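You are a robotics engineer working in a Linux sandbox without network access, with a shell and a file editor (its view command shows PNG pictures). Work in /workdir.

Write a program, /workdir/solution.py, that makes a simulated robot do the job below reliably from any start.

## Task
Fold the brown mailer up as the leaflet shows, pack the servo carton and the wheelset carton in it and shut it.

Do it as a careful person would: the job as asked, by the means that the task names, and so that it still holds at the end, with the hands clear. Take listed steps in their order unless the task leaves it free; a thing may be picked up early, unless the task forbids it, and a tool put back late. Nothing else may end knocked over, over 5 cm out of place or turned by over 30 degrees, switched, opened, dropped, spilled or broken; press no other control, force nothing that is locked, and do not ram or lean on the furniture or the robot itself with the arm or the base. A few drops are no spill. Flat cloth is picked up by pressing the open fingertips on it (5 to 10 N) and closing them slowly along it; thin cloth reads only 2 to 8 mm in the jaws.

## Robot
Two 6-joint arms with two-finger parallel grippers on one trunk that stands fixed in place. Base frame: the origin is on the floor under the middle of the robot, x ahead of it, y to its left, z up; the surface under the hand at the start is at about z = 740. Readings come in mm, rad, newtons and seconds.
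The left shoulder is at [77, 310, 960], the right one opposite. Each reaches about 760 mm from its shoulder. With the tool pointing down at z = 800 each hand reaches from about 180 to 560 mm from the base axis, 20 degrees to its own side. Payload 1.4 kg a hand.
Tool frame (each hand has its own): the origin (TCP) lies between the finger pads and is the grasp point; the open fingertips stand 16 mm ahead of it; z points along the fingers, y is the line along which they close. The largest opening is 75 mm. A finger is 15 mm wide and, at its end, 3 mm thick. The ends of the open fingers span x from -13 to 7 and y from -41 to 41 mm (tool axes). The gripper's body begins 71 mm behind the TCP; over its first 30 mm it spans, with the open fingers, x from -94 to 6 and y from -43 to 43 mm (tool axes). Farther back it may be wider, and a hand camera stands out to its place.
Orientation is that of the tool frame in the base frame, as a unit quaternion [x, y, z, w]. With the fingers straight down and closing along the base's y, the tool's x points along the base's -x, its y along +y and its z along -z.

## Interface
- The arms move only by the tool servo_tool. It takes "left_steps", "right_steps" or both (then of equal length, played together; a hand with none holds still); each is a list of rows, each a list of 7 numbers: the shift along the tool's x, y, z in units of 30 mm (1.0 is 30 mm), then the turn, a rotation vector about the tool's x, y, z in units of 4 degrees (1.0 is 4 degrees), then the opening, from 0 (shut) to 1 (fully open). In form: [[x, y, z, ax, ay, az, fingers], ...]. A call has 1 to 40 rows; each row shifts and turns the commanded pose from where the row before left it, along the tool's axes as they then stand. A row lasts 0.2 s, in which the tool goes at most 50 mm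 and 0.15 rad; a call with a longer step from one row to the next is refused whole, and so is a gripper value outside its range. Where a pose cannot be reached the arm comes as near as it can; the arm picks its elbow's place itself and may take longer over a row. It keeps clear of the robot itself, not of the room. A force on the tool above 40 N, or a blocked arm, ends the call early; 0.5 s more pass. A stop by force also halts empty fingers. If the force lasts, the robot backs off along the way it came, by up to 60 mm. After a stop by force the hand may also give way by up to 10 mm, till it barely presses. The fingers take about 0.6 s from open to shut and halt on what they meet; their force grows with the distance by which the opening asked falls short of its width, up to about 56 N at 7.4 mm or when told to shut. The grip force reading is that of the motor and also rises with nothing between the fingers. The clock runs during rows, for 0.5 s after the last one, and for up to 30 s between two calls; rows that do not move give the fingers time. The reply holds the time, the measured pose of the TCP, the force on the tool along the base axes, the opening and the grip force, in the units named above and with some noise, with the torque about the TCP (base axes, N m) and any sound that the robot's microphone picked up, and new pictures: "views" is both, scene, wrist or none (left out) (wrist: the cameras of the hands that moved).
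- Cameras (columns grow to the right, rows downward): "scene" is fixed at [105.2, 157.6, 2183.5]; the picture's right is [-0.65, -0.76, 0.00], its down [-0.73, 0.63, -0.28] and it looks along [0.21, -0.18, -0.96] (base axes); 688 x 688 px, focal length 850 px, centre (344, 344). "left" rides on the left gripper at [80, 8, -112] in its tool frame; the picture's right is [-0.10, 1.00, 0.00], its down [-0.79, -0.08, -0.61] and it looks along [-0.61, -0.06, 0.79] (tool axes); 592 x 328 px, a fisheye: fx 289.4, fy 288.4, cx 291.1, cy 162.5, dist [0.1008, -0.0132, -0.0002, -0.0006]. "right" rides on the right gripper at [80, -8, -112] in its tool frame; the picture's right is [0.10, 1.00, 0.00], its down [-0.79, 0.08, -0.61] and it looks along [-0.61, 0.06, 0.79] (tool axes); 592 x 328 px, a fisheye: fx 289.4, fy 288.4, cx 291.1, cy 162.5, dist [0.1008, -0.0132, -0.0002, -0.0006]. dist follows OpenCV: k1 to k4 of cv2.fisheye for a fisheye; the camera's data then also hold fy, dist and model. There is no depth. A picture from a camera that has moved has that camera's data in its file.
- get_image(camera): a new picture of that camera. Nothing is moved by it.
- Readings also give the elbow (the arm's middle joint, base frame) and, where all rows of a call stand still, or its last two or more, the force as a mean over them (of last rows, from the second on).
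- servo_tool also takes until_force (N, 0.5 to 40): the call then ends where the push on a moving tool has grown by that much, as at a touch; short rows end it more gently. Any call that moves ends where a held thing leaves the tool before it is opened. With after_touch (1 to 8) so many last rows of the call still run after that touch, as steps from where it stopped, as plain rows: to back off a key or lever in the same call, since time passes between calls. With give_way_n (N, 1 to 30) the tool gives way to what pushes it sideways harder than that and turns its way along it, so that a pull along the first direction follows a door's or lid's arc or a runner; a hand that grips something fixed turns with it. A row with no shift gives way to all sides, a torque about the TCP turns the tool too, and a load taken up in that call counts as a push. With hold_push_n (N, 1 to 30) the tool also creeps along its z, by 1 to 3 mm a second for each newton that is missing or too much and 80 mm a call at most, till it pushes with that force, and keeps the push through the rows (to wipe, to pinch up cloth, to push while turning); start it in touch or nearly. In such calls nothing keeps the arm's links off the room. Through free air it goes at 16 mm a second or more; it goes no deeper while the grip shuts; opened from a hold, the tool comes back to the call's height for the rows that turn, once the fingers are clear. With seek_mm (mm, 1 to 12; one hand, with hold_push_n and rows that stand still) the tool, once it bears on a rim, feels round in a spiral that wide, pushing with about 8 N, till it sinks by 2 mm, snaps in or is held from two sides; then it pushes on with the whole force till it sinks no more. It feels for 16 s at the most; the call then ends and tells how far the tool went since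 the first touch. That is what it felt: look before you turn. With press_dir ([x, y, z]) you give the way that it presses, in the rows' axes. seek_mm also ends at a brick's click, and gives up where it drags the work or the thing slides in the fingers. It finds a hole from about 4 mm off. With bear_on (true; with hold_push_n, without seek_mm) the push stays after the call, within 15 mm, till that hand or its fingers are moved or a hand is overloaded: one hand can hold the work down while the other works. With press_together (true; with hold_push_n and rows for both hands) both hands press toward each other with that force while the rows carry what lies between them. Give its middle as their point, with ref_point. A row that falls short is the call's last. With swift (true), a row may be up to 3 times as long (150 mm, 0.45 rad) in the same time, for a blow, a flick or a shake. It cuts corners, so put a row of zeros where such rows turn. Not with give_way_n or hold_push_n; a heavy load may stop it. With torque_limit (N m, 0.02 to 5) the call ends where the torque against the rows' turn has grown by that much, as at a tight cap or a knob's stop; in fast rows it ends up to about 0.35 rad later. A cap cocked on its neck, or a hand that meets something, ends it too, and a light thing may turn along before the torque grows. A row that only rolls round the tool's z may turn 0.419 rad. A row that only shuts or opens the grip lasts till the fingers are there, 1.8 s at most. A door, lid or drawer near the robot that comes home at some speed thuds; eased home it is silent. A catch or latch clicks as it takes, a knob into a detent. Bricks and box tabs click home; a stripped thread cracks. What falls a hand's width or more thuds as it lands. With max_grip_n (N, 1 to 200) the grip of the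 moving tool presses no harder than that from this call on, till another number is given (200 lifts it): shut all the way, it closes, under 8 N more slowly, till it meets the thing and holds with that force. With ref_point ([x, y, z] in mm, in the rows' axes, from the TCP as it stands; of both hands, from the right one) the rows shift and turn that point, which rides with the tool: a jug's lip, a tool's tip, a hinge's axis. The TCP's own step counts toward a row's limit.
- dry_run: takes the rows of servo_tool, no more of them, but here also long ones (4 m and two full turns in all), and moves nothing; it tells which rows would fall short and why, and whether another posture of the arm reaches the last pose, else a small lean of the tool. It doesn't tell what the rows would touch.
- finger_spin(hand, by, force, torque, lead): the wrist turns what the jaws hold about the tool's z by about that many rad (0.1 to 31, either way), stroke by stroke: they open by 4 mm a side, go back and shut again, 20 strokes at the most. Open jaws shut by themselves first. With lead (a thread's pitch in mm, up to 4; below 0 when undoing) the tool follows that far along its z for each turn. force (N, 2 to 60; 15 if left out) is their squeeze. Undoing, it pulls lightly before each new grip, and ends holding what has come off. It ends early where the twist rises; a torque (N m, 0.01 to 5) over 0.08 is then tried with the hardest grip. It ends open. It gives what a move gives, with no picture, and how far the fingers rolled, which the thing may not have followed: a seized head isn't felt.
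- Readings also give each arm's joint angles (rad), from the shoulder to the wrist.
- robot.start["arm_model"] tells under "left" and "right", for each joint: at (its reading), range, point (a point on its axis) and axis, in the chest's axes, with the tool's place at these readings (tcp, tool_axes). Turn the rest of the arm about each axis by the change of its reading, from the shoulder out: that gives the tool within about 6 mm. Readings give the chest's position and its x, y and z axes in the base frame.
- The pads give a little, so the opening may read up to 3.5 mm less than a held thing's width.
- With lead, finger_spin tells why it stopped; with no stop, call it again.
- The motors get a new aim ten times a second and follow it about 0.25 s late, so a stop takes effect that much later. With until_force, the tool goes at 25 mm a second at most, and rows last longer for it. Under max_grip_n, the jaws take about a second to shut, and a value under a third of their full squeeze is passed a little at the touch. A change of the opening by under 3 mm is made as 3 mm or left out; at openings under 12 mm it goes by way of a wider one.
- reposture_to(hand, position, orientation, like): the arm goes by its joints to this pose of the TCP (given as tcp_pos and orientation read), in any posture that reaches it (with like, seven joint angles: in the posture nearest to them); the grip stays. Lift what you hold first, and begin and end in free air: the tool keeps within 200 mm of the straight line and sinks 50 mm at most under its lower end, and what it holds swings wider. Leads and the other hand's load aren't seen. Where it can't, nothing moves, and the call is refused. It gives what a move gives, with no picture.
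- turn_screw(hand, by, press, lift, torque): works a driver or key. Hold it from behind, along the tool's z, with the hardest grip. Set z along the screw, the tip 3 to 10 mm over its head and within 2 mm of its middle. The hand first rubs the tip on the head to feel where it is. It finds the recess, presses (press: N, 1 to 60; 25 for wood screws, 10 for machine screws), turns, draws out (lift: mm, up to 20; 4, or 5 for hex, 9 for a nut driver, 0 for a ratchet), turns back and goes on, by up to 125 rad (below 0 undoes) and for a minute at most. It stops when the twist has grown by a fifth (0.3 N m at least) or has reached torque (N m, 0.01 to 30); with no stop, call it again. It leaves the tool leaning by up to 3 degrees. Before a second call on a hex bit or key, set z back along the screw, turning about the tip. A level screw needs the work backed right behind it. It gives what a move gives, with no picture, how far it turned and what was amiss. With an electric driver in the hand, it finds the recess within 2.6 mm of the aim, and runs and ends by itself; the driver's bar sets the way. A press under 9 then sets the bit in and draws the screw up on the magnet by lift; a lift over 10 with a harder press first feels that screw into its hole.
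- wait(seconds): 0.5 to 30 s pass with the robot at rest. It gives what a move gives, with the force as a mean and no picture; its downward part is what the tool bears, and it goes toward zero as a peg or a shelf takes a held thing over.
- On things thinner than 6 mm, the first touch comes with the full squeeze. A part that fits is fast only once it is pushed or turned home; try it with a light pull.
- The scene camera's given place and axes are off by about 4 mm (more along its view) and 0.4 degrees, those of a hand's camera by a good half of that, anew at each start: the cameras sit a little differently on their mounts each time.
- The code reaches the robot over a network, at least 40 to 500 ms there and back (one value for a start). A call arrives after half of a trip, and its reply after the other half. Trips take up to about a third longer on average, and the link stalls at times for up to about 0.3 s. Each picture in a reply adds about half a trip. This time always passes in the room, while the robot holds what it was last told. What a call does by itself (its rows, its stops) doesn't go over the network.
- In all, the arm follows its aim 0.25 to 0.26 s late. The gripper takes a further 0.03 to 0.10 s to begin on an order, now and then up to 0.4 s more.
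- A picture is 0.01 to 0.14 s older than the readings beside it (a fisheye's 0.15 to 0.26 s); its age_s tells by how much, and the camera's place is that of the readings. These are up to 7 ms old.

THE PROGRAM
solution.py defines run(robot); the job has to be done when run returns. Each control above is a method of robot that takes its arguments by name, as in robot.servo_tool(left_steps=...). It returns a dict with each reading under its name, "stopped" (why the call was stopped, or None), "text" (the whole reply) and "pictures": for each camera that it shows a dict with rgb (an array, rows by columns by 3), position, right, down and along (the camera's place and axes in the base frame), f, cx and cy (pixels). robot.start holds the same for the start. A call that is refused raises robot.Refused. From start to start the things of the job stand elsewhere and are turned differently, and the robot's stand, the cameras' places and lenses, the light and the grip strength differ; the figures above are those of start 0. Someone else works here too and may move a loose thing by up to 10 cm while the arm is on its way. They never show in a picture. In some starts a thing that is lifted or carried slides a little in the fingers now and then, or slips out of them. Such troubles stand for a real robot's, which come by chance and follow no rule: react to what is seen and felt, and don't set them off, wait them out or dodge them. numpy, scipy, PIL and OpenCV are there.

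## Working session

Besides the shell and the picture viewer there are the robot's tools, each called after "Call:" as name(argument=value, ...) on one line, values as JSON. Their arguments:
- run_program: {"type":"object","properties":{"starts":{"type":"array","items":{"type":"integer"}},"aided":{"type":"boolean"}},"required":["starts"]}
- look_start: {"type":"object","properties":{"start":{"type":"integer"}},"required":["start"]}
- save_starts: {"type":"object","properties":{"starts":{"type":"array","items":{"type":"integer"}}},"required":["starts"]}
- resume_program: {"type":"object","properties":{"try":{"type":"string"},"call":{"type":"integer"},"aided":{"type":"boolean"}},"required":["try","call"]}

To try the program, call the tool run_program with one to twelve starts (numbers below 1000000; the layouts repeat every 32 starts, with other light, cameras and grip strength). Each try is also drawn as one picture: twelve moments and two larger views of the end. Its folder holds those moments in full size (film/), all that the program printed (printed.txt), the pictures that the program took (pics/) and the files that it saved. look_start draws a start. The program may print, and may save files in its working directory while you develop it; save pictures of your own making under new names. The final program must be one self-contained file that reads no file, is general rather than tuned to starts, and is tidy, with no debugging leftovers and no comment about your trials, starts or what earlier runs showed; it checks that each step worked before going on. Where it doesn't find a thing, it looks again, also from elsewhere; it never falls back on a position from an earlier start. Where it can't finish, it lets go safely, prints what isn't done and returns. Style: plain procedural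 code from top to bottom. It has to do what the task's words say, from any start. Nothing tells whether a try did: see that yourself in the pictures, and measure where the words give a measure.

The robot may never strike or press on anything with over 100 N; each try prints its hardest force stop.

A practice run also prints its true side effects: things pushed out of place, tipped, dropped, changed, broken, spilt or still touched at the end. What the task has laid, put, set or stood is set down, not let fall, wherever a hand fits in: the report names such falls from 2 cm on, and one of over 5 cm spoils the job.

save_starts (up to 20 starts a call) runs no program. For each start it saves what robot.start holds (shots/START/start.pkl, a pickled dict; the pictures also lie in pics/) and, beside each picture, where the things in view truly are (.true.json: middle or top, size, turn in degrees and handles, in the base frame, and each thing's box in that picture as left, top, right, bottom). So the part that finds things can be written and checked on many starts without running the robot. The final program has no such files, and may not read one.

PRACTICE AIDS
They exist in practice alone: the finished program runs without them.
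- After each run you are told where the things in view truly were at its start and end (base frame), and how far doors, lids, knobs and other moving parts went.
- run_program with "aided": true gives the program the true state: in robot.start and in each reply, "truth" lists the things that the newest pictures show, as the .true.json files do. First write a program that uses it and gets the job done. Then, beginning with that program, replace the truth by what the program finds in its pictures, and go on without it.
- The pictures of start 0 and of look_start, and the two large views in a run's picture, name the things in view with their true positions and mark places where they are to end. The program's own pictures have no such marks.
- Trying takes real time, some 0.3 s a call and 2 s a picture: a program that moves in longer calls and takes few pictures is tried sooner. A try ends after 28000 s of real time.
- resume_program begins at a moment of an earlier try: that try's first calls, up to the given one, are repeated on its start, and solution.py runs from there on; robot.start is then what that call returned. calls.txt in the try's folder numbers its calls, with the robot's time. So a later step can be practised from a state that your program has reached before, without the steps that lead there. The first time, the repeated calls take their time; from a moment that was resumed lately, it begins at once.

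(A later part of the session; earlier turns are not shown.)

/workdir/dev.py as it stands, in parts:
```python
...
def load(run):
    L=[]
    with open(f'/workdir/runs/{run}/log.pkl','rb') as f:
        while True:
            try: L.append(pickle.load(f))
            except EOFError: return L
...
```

```bash
cd /workdir && cat sight.py dev.py mock.py off.py col.py selfc.py plan.py t.py nt.sh sheet.py
```

```text
from core import *

# ---------------------------------------------------------------- finding things

CARTONS = {'servo carton': vec(72, 44, 20), 'wheelset carton': vec(80, 38, 19)}


def table_colour(picture, layers):
    X, Y = np.mgrid[340:700:8, -460:460:8]
    uv = project(picture, scene_camera(picture), np.dstack([X, Y, X * 0 + TABLE]).reshape(-1, 3))
    samples = np.stack([map_coordinates(layer, uv.T[::-1], order=0, cval=np.nan) for layer in layers], 1)
    samples = samples[np.isfinite(samples).all(1)]
    greenest = samples[samples[:, 0] < np.percentile(samples[:, 0], 65)]
    return np.median(greenest, 0)


def top_view(picture, height, step):
    """The scene's colours, less the table's, on a level grid; rows run along x from 100, columns along y from -700."""
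    layers = colours(picture)
    X, Y = np.mgrid[100:860:step, -700:700:step]
    uv = project(picture, scene_camera(picture), np.dstack([X, Y, X * 0 + TABLE + height])).astype('f4')
    tones = np.dstack(layers) - table_colour(picture, layers).astype('f4')
    return cv2.remap(tones, uv[..., 0], uv[..., 1], cv2.INTER_LINEAR, borderValue=(9, 9, 9)).transpose(2, 0, 1)


def is_card(red, blue):
    return (np.abs(red - .25) < .13) & (np.abs(blue + .23) < .16)


def is_table(red, blue, light):
    return (np.abs(red) < .07) & (np.abs(blue) < .1) & (np.abs(light + .3) < .55)


def find_blank(picture):
    """Rough pose of the flat blank and the share of it that shows."""
    red, blue, light = top_view(picture, 3, 5)
    card = is_card(red, blue).astype('f4')
    evidence = cv2.copyMakeBorder(card - is_table(red, blue, light), 40, 40, 40, 40, cv2.BORDER_CONSTANT, value=0)
    best = (0, None)
    for angle in range(-180, 180, 4):
        shape = np.zeros((127, 127), 'f4')
        cv2.fillPoly(shape, [np.int32(np.round((OUTLINE @ rz(angle)[:2, :2].T)[:, ::-1] / 5 + 63))], 1)
        pattern = 2 * shape - cv2.dilate(shape, np.ones((7, 7)))
        _, score, _, (column, row) = cv2.minMaxLoc(cv2.matchTemplate(evidence, pattern / np.abs(pattern).sum(), cv2.TM_CCORR))
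        if score > best[0]:
            best = score, vec(100 + 5 * (row + 23), -700 + 5 * (column + 23), angle)
    return best[::-1]


def find_table_edge(picture):
    """The x of the table's near edge."""
    red, blue, light = top_view(picture, 0, 2)[:, :150, 150:550]
    table = is_table(red, blue, light)
    return 100 + 2 * (np.argmax((table[6:] & table[4:-2] & ~table[1:-5] & ~table[:-6]).sum(1)) + 3.0)


def find_carton(picture, name):
    """Pose of a carton that lies flat, or None."""
    size = CARTONS[name]
    red, blue, light = top_view(picture, size[2] * .6, 1.5)
    mask = (blue > .2) & (blue < 2) & (red < -.03) if name == 'servo carton' else (blue < -.5) & (red < .36)
    mask = cv2.morphologyEx(mask.astype('u1'), cv2.MORPH_CLOSE, np.ones((7, 7)))
    mask = cv2.morphologyEx(mask, cv2.MORPH_OPEN, np.ones((3, 3)))
    best = (16, None)
    for contour in cv2.findContours(mask, cv2.RETR_EXTERNAL, cv2.CHAIN_APPROX_NONE)[0]:
        corners = cv2.boxPoints(cv2.minAreaRect(contour))[:, ::-1] * 1.5 + [100, -700]
        long, short = sorted(np.diff(corners[:3], axis=0), key=np.linalg.norm, reverse=True)
        misfit = (abs(np.linalg.norm(long) - size[0] - 2) + abs(np.linalg.norm(short) - size[1] - 2)
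                  + 30 * abs(1 - cv2.contourArea(contour) * 2.25 / (np.linalg.norm(long) * np.linalg.norm(short) + 1)))
        if misfit < best[0]:
            best = misfit, vec(*corners.mean(0), wrap(np.degrees(np.arctan2(long[1], long[0])), 180))
    return best[1]
import pickle, os, json, time, copy, cv2, numpy as np
np.set_printoptions(precision=1,suppress=True,linewidth=220)
_f=None
def say(*a):
    global _f
    if _f is None: _f=open('notes.txt','w')
    print(*[round(float(x),1) if isinstance(x,(float,np.floating)) else x for x in a],file=_f,flush=True)
def pack(r):
    r=dict(r)
    if r.get('pictures'): r['pictures']={k:{**p,'rgb':cv2.imencode('.png',p['rgb'])[1]} for k,p in r['pictures'].items()}
    return r
def unpack(r):
    r=dict(r)
    if r.get('pictures'): r['pictures']={k:{**p,'rgb':cv2.imdecode(p['rgb'],1)} for k,p in r['pictures'].items()}
    return r
def load(run):
    L=[]
    with open(f'/workdir/runs/{run}/log.pkl','rb') as f:
        while True:
            try: L.append(pickle.load(f))
            except EOFError: return L
class Rec:
    """Logs every reply; on a resumed try, serves the first replies from the earlier try's log."""
    def __init__(s,robot,run=None,call=0):
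        s.r=robot; s.Refused=getattr(robot,'Refused',Exception); s.n=0; s.truth={}; s.watch=False; s.seen={}
        s.cache=load(run)[:call+1] if run and (robot is None or robot.start['t']>0) else []
        s.f=open('log.pkl','wb')
        s.start=unpack(s.cache[0][2]) if s.cache else robot.start
        s.note('start',{},s.start)
    def note(s,name,kw,r):
        pickle.dump((name,kw,pack(r)),s.f); s.f.flush()
        s.last=r
        if r.get('pictures'): s.fresh=set()
        for x in r.get('truth') or []:
            s.truth[x['name'].replace('brown mailer ','')]=x
            if r.get('pictures'): s.fresh.add(x['name'].replace('brown mailer ',''))
    def __getattr__(s,name):
        def call(**kw):
            s.n+=1
            if s.watch and name=='servo_tool': kw['views']='both' if kw.get('views') in ('wrist','both') else 'scene'
            if s.n<len(s.cache):
                if s.cache[s.n][0]!=name: say('!! cache mismatch',s.n,name)
                elif any(np.shape(kw[k])!=np.shape(s.cache[s.n][1].get(k)) or np.abs(np.array(kw[k])-s.cache[s.n][1][k]).max()>.02 for k in kw if 'steps' in k): say('!! cache differs',s.n)
                r=unpack(s.cache[s.n][2])
            else: r=getattr(s.r,name)(**kw)
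            s.note(name,kw,r)
            if s.watch and r.get('pictures'):
                f=s.folds(); ch={n:f[n] for n in f if abs(f[n]-s.seen.get(n,f[n]))>1}
                s.seen={**f,**s.seen,**ch}
                if ch: say(s.n,'~',' '.join(f"{''.join(w[0] for w in n.split()).upper()}={v:.0f}" for n,v in ch.items()))
            if r.get('stopped'): say('!! stopped',s.n,r['stopped'][:75])
            known=[l for l in r.get('text','').split('\n') if l and not l.startswith(('t:','left_','right_','chest','left joints','right joints','truth','stops so far','taken')) and 'stopped in row' not in l]
            if known and known!=['taken']: say('   >>',s.n,known)
            return r
        return call
    def angles(s):
        ab=lambda n:''.join(w[0] for w in n.split()).upper() if ' ' in n else n
        return ' '.join(f"{ab(n)}={x['now']:.1f}" for n,x in sorted(s.truth.items()) if 'now' in x and n in s.fresh and abs(x['now'])>1.5)
    def pose(s):
        m=s.truth['brown mailer']; return np.array([*m['centre'][:2],(m['yaw']+270)%360-180])
    def folds(s):
        return {n:x['now'] for n,x in s.truth.items() if 'now' in x}
def force(hand):
    """Tip force (mailer frame) from the joints' deflection, less friction; the wrist counts most."""
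    import core
    arm=core.ARM[hand]; q=np.array(core.STATE['reply'][hand+'_joint angles'])[core.JOINTS]
    p,R,axes,points=core.nominal_pose(hand,q,True); J=np.cross(axes,p+R@core.TIP-points)/1000
    tau=(arm['aim']-q-arm['sense']*core.FRICTION)*core.STIFFNESS; w=1/(core.FRICTION*core.STIFFNESS)
    F=np.linalg.lstsq(J*w[:,None],tau*w,rcond=None)[0]
    return core.frame(core.STATE['pose'])[1].T@F*np.array([1,core.SIDE[hand],1])
import pickle,numpy as np,core,dev
from core import *
class Mock:
    """Kinematic stand-in: the joints are where the goals are."""
    class Refused(Exception): pass
    def __init__(s,start=10,pose=(385,0,0)):
        s.start=pickle.load(open(f'/workdir/shots/{start}/start.pkl','rb')); s.n=0; s.p=np.array(pose,float); s.t=0; s.truth={}
    def reply(s):
        r=dict(s.start); s.n+=1; r['stopped']=None; r['t']=s.t
        for h in SIDE:
            q=np.zeros(7); q[JOINTS]=ARM[h]['goal']; r[h+'_joint angles']=q; r[h+'_width']=75*ARM[h]['grip']
        return r
    def servo_tool(s,**k): s.t+=.2*max(len(v) for n,v in k.items() if 'steps' in n)+.8; return s.reply()
    def wait(s,**k): s.t+=k['seconds']; return s.reply()
    def get_image(s,**k): return {'pictures':s.reply()['pictures']}
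    def angles(s): return ''
    def pose(s): return STATE.get('pose',s.p)
import os,sys,mock,core,dev,selfc,numpy as np
os.makedirs('/tmp/off',exist_ok=True); os.chdir('/tmp/off')
import plan,traceback
where=lambda:'>'.join(f'{f.name}:{f.lineno}' for f in traceback.extract_stack() if f.filename.endswith(('steps.py','solution.py')) and f.name!='run')
goals={}; seq={}; orig=core.rows_for
def rows_for(hand,path):
    out=[]; seq[hand]=[]; goals[hand]=[e[:2] for e in path]
    for e in path: out+=orig(hand,[e]); seq[hand].append((core.ARM[hand]['aim'],e[1]))
    return out
core.rows_for=rows_for
servo=mock.Mock.servo_tool
def servo_tool(s,**k):
    if seq:
        n=max(map(len,seq.values())); get=lambda h,i:seq[h][i] if h in seq else (core.ARM[h]['aim'],core.ARM[h]['grip'])
        g=min((*selfc.gap(*get('left',i),*get('right',i)),i) for i in range(n))
        if g[0]<15: dev.say(s.n+1,'GAP',where(),g[0],g[1],f'row {g[2]}/{n}')
        for h in seq:
            B=np.array([selfc.balls(h,*a) for a in seq[h]]); x=(B[...,0]-selfc.RAD)[(np.abs(B[...,1])<170)&(B[...,2]<1000)]
            if len(x) and x.min()<165: dev.say(s.n+1,'BODY',h,x.min())
        hits={}; o,A=core.frame(core.STATE.get('pose',s.p)); placed=core.fold_up(core.STATE.get('folds',{}))
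        Rs=np.array([placed[n][0] for n in plan.NAMES]); ts=np.array([placed[n][1] for n in plan.NAMES])
        for h in seq:
            for i,(q,g) in enumerate(goals[h]):
                p,R=core.true_pose(h,q); L=plan.shape(h,round(g,1)); B=selfc.balls(h,q,g); kk=selfc.FR>0
                P=(np.vstack([L@R.T+p,B[kk]])-o)@A; rad=np.r_[np.zeros(len(L)),selfc.RAD[kk]+6]; back=np.r_[-L[:,2],np.full(kk.sum(),300)]
                X=np.einsum('pnj,pjk->pnk',P[None]-ts[:,None],Rs); ij=np.clip(X[...,:2]+350.5,0,699).astype(int)
                D=np.hypot(plan.MAPS[np.arange(len(Rs))[:,None],ij[...,0],ij[...,1]],np.maximum(np.abs(X[...,2]-1.5)-1.5,0))-rad
                D=np.vstack([D,P[:,2]-rad])
                for part,m,lim in (('fin',(back>30)&(back<86),2),('body',(back>=86)&(back<300),7),('arm',back==300,12)):
                    for j in np.nonzero(D[:,m].min(1)<lim)[0]:
                        key=f'{h[0]}.{part}:{(plan.AB+["T"])[j]}'; hits[key]=min(hits.get(key,(99,0)),(round(D[j,m].min()),i))
        if hits: dev.say(s.n+1,'HIT',where(),' '.join(f'{a}{b[0]}@{b[1]}/{n}' for a,b in hits.items()))
        seq.clear()
    return servo(s,**k)
mock.Mock.servo_tool=servo_tool
import steps,solution
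a=sys.argv[1].split(',') if len(sys.argv)>1 else [385]
m=mock.Mock(10,[float(x) for x in a]+[0]*(3-len(a)))
steps.survey=solution.survey=lambda:None
solution.run(m)
print(''.join(l for l in open('notes.txt') if any(w in l for w in ('MISS','GAP','BODY','HIT')) or len(sys.argv)>2)); print('t',m.t)
"""Offline clearance between the grippers, the table and the card."""
from core import *
import steps, selfc
def cloud(hand,grip):
    parts={}
    for f,nm in ((1,'outer'),(-1,'inner')):
        P=[]
        for z in np.r_[16:-71:-3.]:
            back=np.interp(z,[-71,-55,-35,16],[-90,-90,-50,-4]); th=np.interp(z,[-71,-60,-27,-7,16],[25,25,13,6.5,2])
            for x in np.linspace(back,8,max(3,int((8-back)/6))):
                for y in (0,th): P.append((x,f*SIDE[hand]*(37.5*grip+y),z))
        P=np.array(P); parts[nm+'-tip']=P[P[:,2]>0]; parts[nm]=P[P[:,2]<=0]
    box=lambda a,b:np.stack(np.meshgrid(*[np.linspace(l,h,int((h-l)/8)+2) for l,h in zip(a,b)]),-1).reshape(-1,3)
    parts['body']=np.vstack([box((-96,-46,-118),(6,46,-71)),box((-80,-32,-150),(-8,32,-118))])
    parts['cam']=np.vstack([box((64,-15,-142),(106,30,-96)),box((0,-5,-146),(70,15,-130))])*[1,SIDE[hand],1]
    return parts
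def world(hand,w):
    o,A=frame(STATE['pose']); p,R,g=w[:3]
    return {k:((P-TIP)@R.T+p-o)@A for k,P in cloud(hand,g).items()}
def dist(P,name,placed,rad=0):
    R,t=placed[name]; Q=(P-t)@R; poly=PANELS[name][3]
    a=poly[None]; b=np.roll(poly,-1,0)[None]; q=Q[:,None,:2]
    s=np.clip(((q-a)*(b-a)).sum(-1)/((b-a)**2).sum(-1),0,1); d=np.linalg.norm(q-a-s[...,None]*(b-a),axis=-1).min(1)
    cross=((a[...,1]>q[...,1])!=(b[...,1]>q[...,1]))&(q[...,0]<a[...,0]+(q[...,1]-a[...,1])*(b-a)[...,0]/((b-a)[...,1]+1e-9))
    d[cross.sum(1)%2==1]=0
    return np.hypot(d,np.maximum(np.abs(Q[:,2]-1.5)-1.5,0)).__sub__(rad).min()
def ab(n): return ''.join(w[0] for w in n.split()).upper() if ' ' in n else n
def check(ws,folds,lim=8,tag=''):
    placed=fold_up(folds); out=[]; Q={}; W={h:world(h,w) for h,w in ws.items()}
    for h,parts in W.items():
        q,m=solve_joints(h,*ws[h][:2]); o=[]
        if m>.5: o.append(f'MISS{m:.0f}')
        for k,P in parts.items():
            near=[f'{ab(n)}{d:.0f}' for n in PANELS if (d:=dist(P,n,placed))<lim]
            if P[:,2].min()<lim: near.append(f'T{P[:,2].min():.0f}')
            if near: o.append(k+':'+','.join(near))
        B=selfc.balls(h,q,ws[h][2]); Q[h]=q; oo,A=frame(STATE['pose']); k=selfc.FR>0
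        near=[f'{ab(n)}{d:.0f}' for n in PANELS if (d:=dist((B[k]-oo)@A,n,placed,selfc.RAD[k]))<lim+10]
        if near: o.append('arm:'+','.join(near))
        x=(B[:,0]-selfc.RAD)[(np.abs(B[:,1])<170)&(B[:,2]<1000)]
        if len(x) and x.min()<170: o.append(f'BODY{x.min():.0f}')
        out.append(h[0]+str(np.degrees(q).round().astype(int).tolist())+' '+' '.join(o))
    if len(W)==2:
        out.append('gap%.0f %s'%selfc.gap(Q['left'],ws['left'][2],Q['right'],ws['right'][2]))
    print(tag,' | '.join(out))
def draw(scenes,name='v/a.png',size=400):
    rows=[]
    for ws,folds in scenes:
        placed=fold_up(folds); ims=[]
        for V in (np.array([[0,-1,0],[-1,0,0],[0,0,1.]]),np.array([[0,-1,0],[0,0,-1],[-1,0,0.]]),np.array([[1,0,0],[0,0,-1],[0,-1,0.]])):
            im=np.full((size*3//4,size,3),255,'u1'); s=size/520; c=np.array([size/2,size*(.45 if V[1,0] else .7)])
            f=lambda P:np.int32((P@V.T)[:,:2]*s+c)
            for h,w in ws.items():
                for k,P in world(h,w).items(): cv2.polylines(im,[cv2.convexHull(f(P))],1,(200,0,0) if h=='left' else (0,0,200),1)
            for n,(R,t) in placed.items():
                cv2.polylines(im,[f(np.c_[PANELS[n][3],np.full(len(PANELS[n][3]),1.5)]@R.T+t)],1,(0,120,0),1)
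            ims.append(im)
        rows.append(np.hstack(ims))
    cv2.imwrite(name,np.vstack(rows))
def start(X=380):
    import mock
    set_up(mock.Mock()); STATE['pose']=vec(X,0,0)
def F(**k):
    names={ab(n):n for n in PANELS}; out={}
    for a,v in k.items():
        for b in ([a] if a in names else ['L'+a,'R'+a]): out[names[b]]=v
    return out
def inside(Q,poly):
    a=poly[None]; b=np.roll(poly,-1,0)[None]; q=Q[:,None,:2]
    return (((a[...,1]>q[...,1])!=(b[...,1]>q[...,1]))&(q[...,0]<a[...,0]+(q[...,1]-a[...,1])*(b-a)[...,0]/((b-a)[...,1]+1e-9))).sum(1)%2==1
def pen(hand,w,folds,names):
    """How far the hand reaches through each panel from its outer face."""
    P=np.vstack(list(world(hand,w).values())); placed=fold_up(folds); out={}
    for n in PANELS:
        if ab(n) in names:
            R,t=placed[n]; Q=(P-t)@R; m=inside(Q,PANELS[n][3])&(Q[:,2]<70)
            out[ab(n)]=round(float(Q[m,2].max())) if m.any() else None
    out['T']=round(float(P[:,2].min()))
    q,m=solve_joints(hand,*w[:2]); out['q']=np.degrees(q).round().astype(int).tolist()+([f'MISS{m:.0f}'] if m>.5 else [])
    return out
"""Capsule model of the robot's own arm-to-arm check (offline design aid)."""
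import numpy as np, core, os
from core import *
def frames(hand,q):
    p,R,a,P=nominal_pose(hand,q,True); s=SIDE[hand]; M=np.diag([1,s,1.])
    def fr(x,z): y=np.cross(z,x); return np.c_[x,y,z]@M
    f=P[3]-P[2]; f-=a[3]*(f@a[3]); f/=np.linalg.norm(f)
    c5=P[4]+a[4]*((P[5]-P[4])@a[4])
    return np.array([np.c_[R@M,p],np.c_[fr(-a[4],-a[5]),c5],np.c_[fr(-a[4],np.cross(a[3],-a[4])*-1),P[3]],np.c_[fr(np.cross(a[3],f),f),P[3]]])
Z=np.load('/workdir/spheres.npy'); FR=Z[:,0].astype(int); RAD=Z[:,5]
def balls(hand,q,g):
    F=frames(hand,q)[FR]; loc=Z[:,2:5].copy(); loc[:,1]+=Z[:,1]*37.5*g
    return np.einsum('cij,cj->ci',F[...,:3],loc)+F[...,3]
def gap(ql,gl,qr,gr):
    G=np.linalg.norm(balls('left',ql,gl)[:,None]-balls('right',qr,gr),axis=-1)-RAD[:,None]-RAD
    i,j=np.unravel_index(G.argmin(),G.shape); nm=lambda k:'tip' if Z[k,1] else ['tool','l5','l4','fore'][FR[k]]
    return G.min(),nm(i)+'/'+nm(j)
"""Offline search for attitudes with good clearances."""
from col import *
from steps import way,on_arc
NAMES=list(PANELS); AB=[ab(n) for n in NAMES]
MAPS=[]
for n in NAMES:
    m=np.ones((700,700),'u1'); cv2.fillPoly(m,[np.int32(np.round(PANELS[n][3][:,::-1]+350))],0); MAPS.append(cv2.distanceTransform(m,cv2.DIST_L2,5))
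MAPS=np.array(MAPS)
_c={}
def shape(hand,g):
    k=hand,round(g,2)
    if k not in _c:
        P=np.vstack(list(cloud(hand,g).values())); _,i=np.unique(np.round(P/np.where(P[:,2:]>-30,3,11)),axis=0,return_index=True); _c[k]=P[i]-TIP
    return _c[k]
def cost(ws,folds,touch={},want=8,near=22,boxes=()):
    """touch: for each hand, the panels (or T) that its fingertips may touch; name! lets the whole finger touch."""
    o,A=frame(STATE['pose']); placed=fold_up(folds); Rs=np.array([placed[n][0] for n in NAMES]); ts=np.array([placed[n][1] for n in NAMES]); c=0; Q={}
    for h,w in ws.items():
        q,m=solve_joints(h,*w[:2],rounds=25); c+=min(m,60)*3; lim=ARM[h]['limits']
        c+=np.maximum(0,np.radians(9)-np.minimum(q-lim[:,0],lim[:,1]-q)).sum()*100+max(0,.6-q[2])*60+max(0,.3-np.sin(q[4]))*60
        if len(w)>3:
            p,R,axes,points=nominal_pose(h,q,True); q2=q+np.cross(axes,p+R@TIP-points)@w[3]/1000/STIFFNESS
        else: q2=q
        Q[h]=q2; L=shape(h,w[2]); B=selfc.balls(h,q,w[2]); k=selfc.FR>0
        P=(np.vstack([L@w[1].T+w[0],B[k]])-o)@A; rad=np.r_[np.zeros(len(L)),selfc.RAD[k]+6]; back=np.r_[-L[:,2],np.full(k.sum(),200)]
        X=np.einsum('pnj,pjk->pnk',P[None]-ts[:,None],Rs); ij=np.clip(X[...,:2]+350.5,0,699).astype(int)
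        D=np.hypot(MAPS[np.arange(len(NAMES))[:,None],ij[...,0],ij[...,1]],np.maximum(np.abs(X[...,2]-1.5)-1.5,0))-rad
        D=np.vstack([D,P[:,2]-rad]); W=np.full(D.shape,float(want))
        for t in touch.get(h,'').split():
            i=(AB+['T']).index(t.strip('!')); W[i]=np.where(back<(80 if '!' in t else near),-99,np.minimum(want,(back-near)*.25+1))
        v=np.maximum(W-D,0); c+=(v.max(1)+.25*np.sqrt(v.sum(1))).sum()*2
        x=(B[:,0]-selfc.RAD)[(np.abs(B[:,1])<180)&(B[:,2]<1020)]
        if len(x): c+=max(0,175-x.min())
    if len(ws)==2: c+=max(0,25-selfc.gap(Q['left'],ws['left'][2],Q['right'],ws['right'][2])[0])*1.5
    return c
def search(scenes,x0,sig,keep=.02,gens=30,pop=24,seed=0,show=True,**kw):
    """scenes(x) sets STATE['pose'] and yields (ways, folds, touch)."""
    rng=np.random.default_rng(seed); x0=np.array(x0,float); sig=np.array(sig,float)
    def f(x):
        c=keep*10*(((x-x0)/(sig+1e-9))**2).sum()
        for ws,folds,touch in scenes(x): c+=cost(ws,folds,touch,**kw)
        return c
    m=x0.copy(); s=sig.copy(); best=(f(m),m)
    for g in range(gens):
        X=m+s*rng.standard_normal((pop,len(m))); C=np.array([f(x) for x in X]); i=np.argsort(C)[:pop//4]
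        if C[i[0]]<best[0]: best=C[i[0]],X[i[0]]
        s=.7*s+.3*np.sqrt(((X[i]-m)**2).mean(0))*1.05; m=X[i].mean(0)
    x=best[1].round(); print('best',round(best[0],1),x.astype(int).tolist())
    if show:
        for ws,folds,touch in scenes(x): check(ws,folds,6,'%.0f'%cost(ws,folds,touch,**kw))
    return x
from plan import *
import sys
start()
def straddle(hand,outer,inner,lean):
    d=vec(*outer)-inner; tilt=np.degrees(np.arctan2(-d[1],d[0])); g=np.linalg.norm(d)/75
    return way(hand,(0,*outer),(tilt,lean,0),g,1)
def scenes(x):
    STATE['pose']=vec(max(x[0],385),0,0)
    H=way('right',(-60,np.clip(x[1],0,25 if sys.argv[2]=='ear' else 52),46),(-8,x[2],90),0.04,0,(0,0,-8))
    fin=dict(FW=82,BW=88,lid=5,FE=90,BE=90,ROW=90,RWT=90,RIW=90)
    if sys.argv[2]=='ear':
      for th in (0,60,120):
        yield {'right':H,'left':on_arc('left',((-56,85,22),(0,1,0),(1,0,0)),th,38,x[5:8],2,off=6)},F(FW=82,BW=84,lid=5,LFE=th,RFE=75,RBE=75),{'left':'LFE!','right':'FW!'}
        yield {'right':H,'left':on_arc('left',((56,85,22),(0,1,0),(-1,0,0)),th,38,x[8:11],2,off=6)},F(FW=82,BW=84,lid=5,LFE=70,LBE=th,RFE=75,RBE=75),{'left':'LBE!','right':'FW!'}
    else:
      for o,i,a,k in (((93,52),(86,122),4,3),((93,52),(52,100),25,3),((93,56),(38,66),47,4),((93,36),(48,36),68,4),((93,18),(76,18),88,4)):
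        yield {'right':H,'left':straddle('left',o,i,x[k])},F(**fin,LOW=90,LWT=a,LIW=a),{'left':'LOW! LIW! LWT! LFE! LBE!','right':'FW!'}
if sys.argv[2]=='ear': search(scenes,[410,20,33,0,0,50,0,-15,55,0,10],[15,8,6,1,1,8,12,15,6,10,12],seed=int(sys.argv[1]),gens=20,pop=20)
else: search(scenes,[410,45,33,15,30],[15,8,6,10,6],seed=int(sys.argv[1]),gens=20,pop=20)
#!/bin/bash
# nt.sh run-prefix from-call
for d in runs/$1*; do echo "== $d"; awk -v f=${2:-0} '{n=($1=="!!"||$1==">>")?($1=="!!"?$3:$2):$1; if(n+0>0) last=n+0; if(last>=f) print}' $d/notes.txt | sed 's/  */ /g; s/\[ /[/g; s/ \]/]/g' | cut -c1-200; done
import sys,dev,cv2,numpy as np,core
# usage: sheet.py run first last [cams] [cols]
run=sys.argv[1];a=int(sys.argv[2]);b=int(sys.argv[3]);cams=sys.argv[4] if len(sys.argv)>4 else 'slr';cols=int(sys.argv[5]) if len(sys.argv)>5 else 4
pick=[int(x) for x in sys.argv[6].split(',')] if len(sys.argv)>6 else None
L=dev.load(run);T=[]
W=1600//cols;H=W*3//4 if 's' in cams else W*328//592
for n,(name,kw,r) in enumerate(L):
    if not a<=n<=b or (pick and n not in pick): continue
    for k,p in dev.unpack(r).get('pictures',{}).items():
        if k[0] not in cams: continue
        im=p['rgb'][...,::-1].copy()
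        if k=='scene':
            c=core.project(p,core.camera_of(p),np.array([400,0,780.]));c2=core.project(p,core.camera_of(p),np.array([500,0,780.]))
            s=W/np.linalg.norm(c2-c)/5.6; ang=np.degrees(np.arctan2(*(c2-c)[::-1]))+90
            M=cv2.getRotationMatrix2D(tuple(c),ang,s);M[:,2]+=np.array([W/2,H*.58])-c
            im=cv2.warpAffine(im,M,(W,H),flags=cv2.INTER_CUBIC)
        else:
            im=cv2.resize(im,(W,W*328//592),interpolation=cv2.INTER_AREA if W<592 else cv2.INTER_CUBIC); im=np.vstack([im,np.zeros((H-len(im),W,3),'u1')])
        im=np.uint8(255*(im/255.)**.8)
        cv2.putText(im,f'{n}{k[0]}',(3,18),0,.6,(0,0,255),2);T.append(im)
T+=[T[0]*0]*(-len(T)%cols)
cv2.imwrite('v/a.png',np.vstack([np.hstack(T[i:i+cols]) for i in range(0,len(T),cols)]))
```

```bash
cd /workdir && ./nt.sh 028 73; ls runs | tail; ls runs/028_start15 runs/028_start15/film
```

```text
== runs/028_start15
73 176 walls [403. 31. -76.] BW=80.1 FW=82.1 lid=6.0
78 ~ BW=79
78 185 pinched 2.7 l [-60.5 -2.6 45.3] f [-0.3 0.5 2.1] [403. 29. -76.] 
79 ~ FW=80 BW=75
83 195 carried [415. 46. -23.] 
90 ~ FW=82
90 208 pinched 2.9 r [-61.8 25. 46.6] f [0.2 0.2 0.5] [415. 45. -23.] 
96 214 canonical [414. -2. 0.] 
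100 ~ LFE=144
100 224 ear polar 134 34 l [-32.6 61.3 20.3] f [-0.3 -1.7 -0.8] [415. -4. -1.] 
101 ~ LFE=79
101 226 ear done l [-33.2 171.8 38.9] f [0. -1. -0.8] [415. -4. -1.] 
103 ~ LBE=2
104 ~ FW=84 LBE=100 BW=59 L=5 LLW=2
104 234 ear polar 125 36 l [26.7 64.2 19.3] f [1.8 -2.3 -0.1] [422. -14. -4.] MISS 4.3
105 ~ FW=81 LBE=53 BW=61
105 236 ear done l [34.2 170.2 39.8] f [-1.3 0.2 0.8] [422. -14. -4.] 
106 236 ears [422. -14. -4.] 
110 242 [422. -14. -4.] 
117 255 pinched 2.7 l [-58.5 42. 47.4] f [-0.5 0.1 0.3] [427. -13. -4.] 
119 256 [427. -13. -4.] 
122 ~ RFE=148
122 264 ear polar 138 34 r [-34.1 60. 19.6] f [-0.7 -0.6 -0.2] [429. -13. -3.] 
123 ~ RFE=81
123 266 ear done r [-33. 172.1 39.4] f [-0.1 -0.9 -0.4] [429. -13. -3.] 
125 ~ BW=64 RBE=3
126 ~ FW=83 BW=71 RBE=124
126 275 ear polar 125 33 r [28.9 66.1 20.1] f [1. -2.8 -0.1] [431. -10. -2.] MISS 3.1
127 ~ FW=82 RBE=67
127 277 ear done r [37.2 171.1 42.1] f [-1.3 -0.8 -0.7] [431. -11. -2.] 
128 277 ears [431. -11. -2.] 
132 284 edge r [-3.6 231.1 -1.4] f [0.4 -7. -6.] [431. -11. -2.] 
133 ~ RIW=6 RWT=9
133 286 peel 28 polar 33 115 r [1.9 185.1 60.6] f [0.2 -1.7 -1.8] [432. -9. -1.] 
134 ~ BW=69
134 288 off r [-0.1 249.9 30.4] f [0. -0.2 0.3] [431. -9. -1.] 
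136 ~ RIW=8 RWT=11
136 292 under r [-3.3 201.4 2.3] f [0.5 -0.8 -0.2] [431. -9. -1.] 
137 ~ ROW=48 RIW=14 RWT=20
137 295 up polar 60 105 r [-0.3 140.8 92.7] f [-0. -0.5 0.1] [431. -9. -1.] 
138 ~ RFE=86 ROW=74 RBE=82
138 296 up polar 88 107 r [-2. 92.5 108.5] f [0.1 -0.5 -0.3] [431. -9. -1.] 
139 ~ RFE=105 ROW=92 RIW=20 RWT=26 RBE=96
139 299 roll r [-4.5 87. 55.4] f [1.8 -3.6 -1.8] [431. -9. -1.] 
140 ~ RFE=110 RIW=27 RWT=58 RBE=101
140 301 roll r [-1.5 84.7 58.1] f [0.6 -2.2 -0.6] [431. -9. -1.] 
141 ~ RFE=108 RIW=64
141 304 roll r [4.9 83.9 47.4] f [1.4 -2.9 -3.4] [432. -9. -1.] 
142 ~ RFE=94 BW=68 ROW=91 RIW=99 RWT=50 RBE=94
142 305 roll r [7.9 84. 36.3] f [3.5 -2.9 -7.3] [432. -8. -1.] 
143 ~ RFE=89 ROW=89 RIW=112 RWT=45 RBE=89
143 308 squeezed 22.2 r [8.9 77. 35.8] f [1.9 -0.5 -4.7] [432. -8. -1.] 
144 ~ RIW=106 RWT=42
145 ~ RFE=82 ROW=57 RIW=67 RWT=32 RBE=73
145 311 side done r [-7.7 82.7 91.6] f [-0.8 0.2 0.7] [431. -9. -2.] 
146 311 side [431. -9. -2.] 
== runs/028_start2
73 177 walls [400. 31. -73.] BW=79.6 FW=82.9
79 187 pinched 2.8 l [-61.4 -2.6 43.8] f [-0.1 0. 0.5] [400. 31. -73.] 
80 ~ BW=76
81 ~ FW=82
85 198 carried [410. 53. -22.] 
92 212 pinched 2.8 r [-59.6 25.5 47.5] f [-0.2 0.2 0.5] [410. 54. -22.] 
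95 216 canonical [409. 3. 0.] 
99 ~ LFE=158
99 226 ear polar 142 33 l [-36.4 59. 21.] f [-1.4 1.4 1.4] [410. 1. 0.] 
100 ~ LFE=87
100 229 ear done l [-32.8 168.7 41.5] f [-1.2 2.1 1.9] [410. 1. 0.] 
102 ~ LBE=7
103 ~ BW=72 FW=83 LBE=121
103 237 ear polar 125 34 l [28.2 65.2 20.7] f [0.8 -2.5 -0.5] [411. -2. -2.] MISS 4.5
104 ~ FW=81 LBE=66
104 240 ear done l [36.2 172.3 40.5] f [-0.6 -1.2 -0.6] [411. -2. -1.] 
105 240 ears [411. -2. -1.] 
109 246 [411. -2. -1.] 
116 260 pinched 2.8 l [-60.8 42. 44.] f [-1. 0.9 3.] [408. -3. -2.] 
118 261 [408. -3. -2.] 
121 ~ RFE=149
121 269 ear polar 138 35 r [-33.4 59. 21.2] f [-0.9 0.5 1.] [408. -3. -1.] 
122 ~ RFE=82
122 272 ear done r [-29.7 171.1 38.2] f [-0.9 0.5 0.9] [408. -3. -1.] 
124 ~ RBE=3
125 ~ RBE=120 BW=73 FW=82
125 280 ear polar 123 36 r [26.1 65.7 19.4] f [0. -1.8 0.1] [410. -2. -1.] MISS 2.9
126 ~ RBE=65 FW=81
126 283 ear done r [37.1 170.9 40.4] f [-1.1 -0.7 -0.5] [410. -2. -1.] 
127 283 ears [410. -2. -1.] 
131 290 edge r [0.2 226.2 -4.1] f [-0.1 -6.2 -5.9] [409. -2. -1.] 
132 ~ ROW=3 RWT=33 RIW=22
132 293 peel 28 polar 31 118 r [3.1 189.2 56.7] f [-0.2 -2.1 0.6] [409. -2. -1.] 
133 ~ ROW=0 RWT=10 RIW=4
133 295 off r [-1.7 251.4 28.8] f [0. -0.3 1.1] [409. -2. -1.] 
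135 ~ RWT=7
135 299 under r [1. 209.9 13.] f [1.9 -7.8 -6.2] [411. 3. 0.] 
136 301 up polar 61 107 r [-3.1 139.4 95.5] f [0.5 -0.6 -0.6] [410. 3. 0.] 
137 303 up polar 88 107 r [-3.9 91.8 108.4] f [0.2 -0.2 -0.4] [410. 3. 0.] 
138 305 roll r [-6.9 81.7 56.1] f [0.4 0. -0.5] [410. 3. 0.] 
139 308 roll r [1.4 71.6 62.8] f [-0.1 0.4 0.4] [410. 3. 0.] 
140 311 roll r [2.1 69.2 42.6] f [-0.4 0.4 1.1] [410. 3. 0.] 
141 ~ RFE=65
141 312 roll r [2.3 76.7 24.9] f [-0.4 0.4 1.7] [410. 3. 0.] 
142 ~ RFE=51
142 316 squeezed 0.0 r [-0.4 80. 18.4] f [-1.5 1.2 3.9] [410. 2. 0.] 
143 ~ RFE=39
144 ~ RFE=63
144 319 side done r [-8.1 83.5 91.3] f [-0.5 -0. 0.6] [410. 2. 0.] 
145 319 side [410. 2. 0.] 
025_start10
025_start15
025_start2
026_start10
026_start15
026_start2
027_start15
027_start2
028_start15
028_start2
runs/028_start15:
calls.txt
film
film.png
log.pkl
notes.txt
pics
printed.txt
solution.py

runs/028_start15/film:
00_0s.png
01_135s.png
02_209s.png
03_229s.png
04_251s.png
05_259s.png
06_270s.png
07_282s.png
08_295s.png
09_304s.png
10_310s.png
11_312s.png
```

View /workdir/runs/028_start15/film.png

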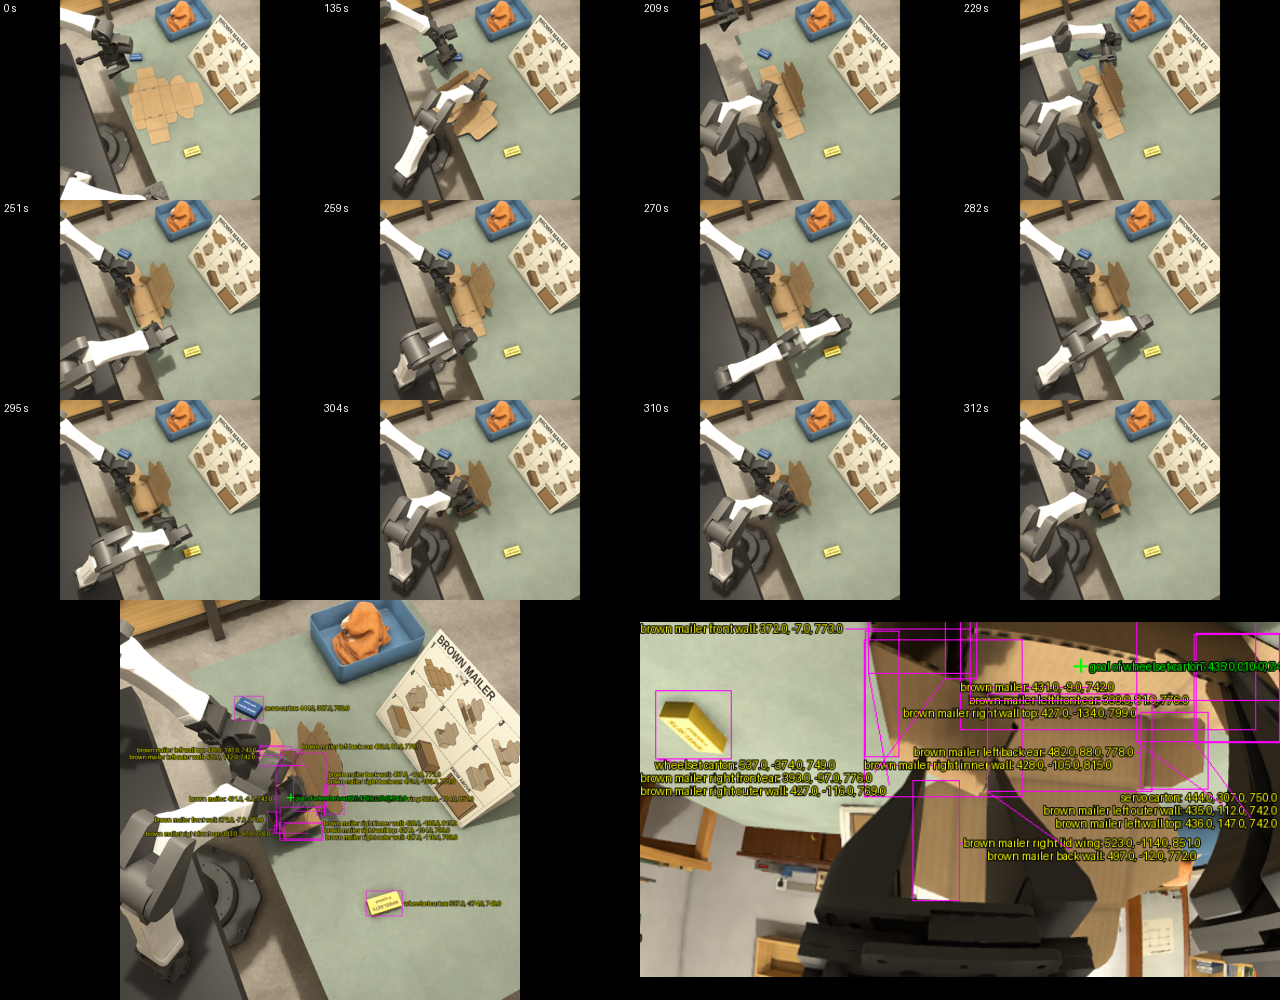

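View /workdir/start0/pics/000_scene.png

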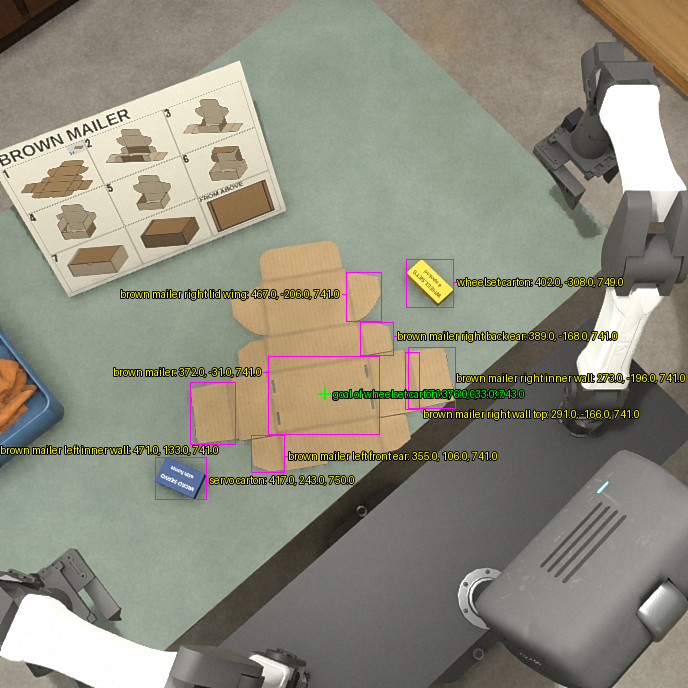

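```bash
cd /workdir && ./nt.sh 028_start15 40 | head -32; sed -n 55,76p runs/028_start15/calls.txt | cut -c1-150; python3 -c "
import dev
L=dev.load('028_start15')
for x in L[146][2]['truth'][:20]: print(x)
" | cut -c1-330
```

```text
== runs/028_start15
41 104 edge l [-118.6 23.2 -1.7] f [7.9 0.5 -4.] [399. 34. -74.] 
42 106 peel 28 polar 26 167 l [-95.3 30.6 72.1] f [6.9 -0.8 0.7] [404. 26. -76.] BW=21.3 FW=9.4 LOW=2.2
43 108 peel 43 polar 41 167 l [-71.5 30.2 108.9] f [6.8 -0.5 -1.] [405. 19. -76.] BW=36.0 FW=9.4 LOW=2.2 ROW=2.1
44 110 off l [-126.8 24.2 85.7] f [0.1 0.2 1.5] [403. 30. -76.] BW=6.6
45 110 [403. 30. -76.] BW=6.6
47 114 under l [-109.2 23.4 2.6] f [0.3 0.1 -0.1] [403. 30. -76.] BW=6.7
52 121 hold r [1.9 -23.2 0.5] f [0.2 0.1 -13.1]
53 124 push polar 136 41 l [-24.1 25.4 30.1] f [4.7 -0.1 -8.6] [403. 30. -76.] BW=7.9 FW=138.1 LFE=-5.7 RFE=-5.7
55 135 folded l [-103.1 25.8 76.1] f [1. -0.4 -0.9] [403. 30. -76.] BW=7.9 FW=82.2
56 135 [403. 30. -76.] BW=7.9 FW=82.2
60 143 hold l [-24.2 194.4 0.8] f [-0.4 -0.2 -12.8]
63 147 behind [403. 30. -76.] BW=7.9 FW=82.2
64 149 under r [252.2 -28.6 1.2] f [-1.1 -1.2 -0.7] [403. 31. -76.] BW=11.3 FW=82.1
65 152 push polar 40 191 r [200.9 -33.4 123.1] f [0. 0.7 0.8] [403. 31. -76.] BW=34.9 FW=82.1 lid=10.1 TF=3.2
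66 154 push polar 85 178 r [70.2 -32. 178.5] f [-0.5 0. 0.] [403. 31. -76.] BW=78.9 FW=82.1 lid=10.2 TF=2.4
67 157 push polar 146 153 r [-73.6 -29.7 86.1] f [-0.6 -0.1 -2.] [403. 31. -76.] BW=137.0 FW=82.1 LBE=-2.0 lid=17.7
67 157 holder l [-23.6 194. 0.8] f [-0.3 -0.1 -13.5] [403. 31. -76.] BW=137.0 FW=82.1 LBE=-2.0 lid=17.7
69 169 folded r [112.3 -34.2 142.4] f [-0.9 -0.3 -0.5] [403. 31. -76.] BW=80.1 FW=82.1 lid=6.0
73 176 walls [403. 31. -76.] BW=80.1 FW=82.1 lid=6.0
78 ~ BW=79
78 185 pinched 2.7 l [-60.5 -2.6 45.3] f [-0.3 0.5 2.1] [403. 29. -76.] 
79 ~ FW=80 BW=75
83 195 carried [415. 46. -23.] 
90 ~ FW=82
90 208 pinched 2.9 r [-61.8 25. 46.6] f [0.2 0.2 0.5] [415. 45. -23.] 
96 214 canonical [414. -2. 0.] 
100 ~ LFE=144
100 224 ear polar 134 34 l [-32.6 61.3 20.3] f [-0.3 -1.7 -0.8] [415. -4. -1.] 
101 ~ LFE=79
101 226 ear done l [-33.2 171.8 38.9] f [0. -1. -0.8] [415. -4. -1.] 
103 ~ LBE=2
55 134.6 s servo_tool
56 134.7 s get_image
57 138.7 s servo_tool
58 139.7 s servo_tool
59 140.9 s servo_tool
60 142.6 s servo_tool
61 144.4 s servo_tool
62 146.8 s servo_tool
63 146.8 s get_image
64 149.4 s servo_tool
65 151.8 s servo_tool
66 154.4 s servo_tool
67 157.1 s servo_tool
68 165.7 s wait
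69 168.6 s servo_tool
70 170.6 s servo_tool
71 173.2 s servo_tool
72 176.0 s servo_tool
73 176.0 s get_image
74 178.2 s servo_tool
75 179.2 s servo_tool
76 180.3 s servo_tool
{'name': 'brown mailer', 'centre': [431.0, -9.0, 742.0], 'size': [176.0, 108.0, 3.0], 'yaw': -92.0, 'tilt': 0, 'foot_top_z': [740.0, 743.0]}
{'name': 'servo carton', 'centre': [444.0, 307.0, 750.0], 'size': [72.0, 44.0, 20.0], 'yaw': 126.0, 'tilt': 0, 'foot_top_z': [740.0, 760.0]}
{'name': 'brown mailer inside', 'top': [435.0, -10.0, 743.0], 'size': [132.0, 81.0], 'yaw': -92.0}
{'name': 'wheelset carton', 'centre': [537.0, -374.0, 749.0], 'size': [80.0, 38.0, 19.0], 'yaw': 172.0, 'tilt': 0, 'foot_top_z': [740.0, 759.0]}
{'name': 'brown mailer right inner wall', 'centre': [428.0, -105.0, 815.0], 'handles': [[428.0, -83.0, 825.0]], 'moves': 'turns', 'axis': [-1.0, 0.03, 0.0], 'pivot': [427.0, -134.0, 802.0], 'now': 67.6, 'shut_open': [90.0, 0.0]}
{'name': 'brown mailer left front ear', 'centre': [399.0, 81.0, 776.0], 'handles': [[417.0, 84.0, 774.0]], 'moves': 'turns', 'axis': [0.14, 0.0, -0.99], 'pivot': [375.0, 77.0, 774.0], 'now': 78.6, 'shut_open': [90.0, 0.0]}
{'name': 'brown mailer front wall', 'centre': [372.0, -7.0, 773.0], 'moves': 'turns', 'axis': [0.03, 1.0, 0.0], 'pivot': [377.0, -8.0, 741.0], 'now': 81.8, 'shut_open': [90.0, 0.0]}
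{'name': 'brown mailer right wall top', 'centre': [427.0, -134.0, 799.0], 'moves': 'turns', 'axis': [-1.0, 0.03, 0.0], 'pivot': [427.0, -134.0, 796.0], 'now': 32.0, 'shut_open': [90.0, 0.0]}
{'name': 'brown mailer right front ear', 'centre': [393.0, -97.0, 776.0], 'handles': [[411.0, -100.0, 774.0]], 'moves': 'turns', 'axis': [-0.14, 0.0, 0.99], 'pivot': [369.0, -92.0, 774.0], 'now': 81.5, 'shut_open': [90.0, 0.0]}
{'name': 'brown mailer right outer wall', 'centre': [427.0, -116.0, 769.0], 'moves': 'turns', 'axis': [-1.0, 0.03, 0.0], 'pivot': [428.0, -98.0, 742.0], 'now': 56.3, 'shut_open': [90.0, 0.0]}
{'name': 'brown mailer right back ear', 'centre': [473.0, -103.0, 779.0], 'handles': [[455.0, -107.0, 782.0]], 'moves': 'turns', 'axis': [-0.38, 0.01, -0.92], 'pivot': [495.0, -97.0, 772.0], 'now': 73.0, 'shut_open': [90.0, 0.0]}
{'name': 'brown mailer right lid wing', 'centre': [523.0, -114.0, 851.0], 'handles': [[525.0, -138.0, 861.0]], 'moves': 'turns', 'axis': [-0.31, 0.01, -0.95], 'pivot': [523.0, -90.0, 850.0], 'now': -0.2, 'shut_open': [90.0, 0.0]}
{'name': 'brown mailer left outer wall', 'centre': [435.0, 112.0, 742.0], 'moves': 'turns', 'axis': [1.0, -0.03, 0.0], 'pivot': [434.0, 79.0, 742.0], 'now': 0.2, 'shut_open': [90.0, 0.0]}
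{'name': 'brown mailer left back ear', 'centre': [482.0, 88.0, 778.0], 'handles': [[468.0, 99.0, 780.0]], 'moves': 'turns', 'axis': [0.38, -0.01, 0.92], 'pivot': [500.0, 73.0, 772.0], 'now': 53.3, 'shut_open': [90.0, 0.0]}
{'name': 'brown mailer left wall top', 'centre': [436.0, 147.0, 742.0], 'moves': 'turns', 'axis': [1.0, -0.03, 0.0], 'pivot': [436.0, 144.0, 742.0], 'now': -0.1, 'shut_open': [90.0, 0.0]}
{'name': 'brown mailer lid', 'centre': [526.0, -13.0, 851.0], 'moves': 'turns', 'axis': [-0.03, -1.0, 0.0], 'pivot': [510.0, -12.0, 802.0], 'now': 4.4, 'shut_open': [90.0, 0.0]}
```

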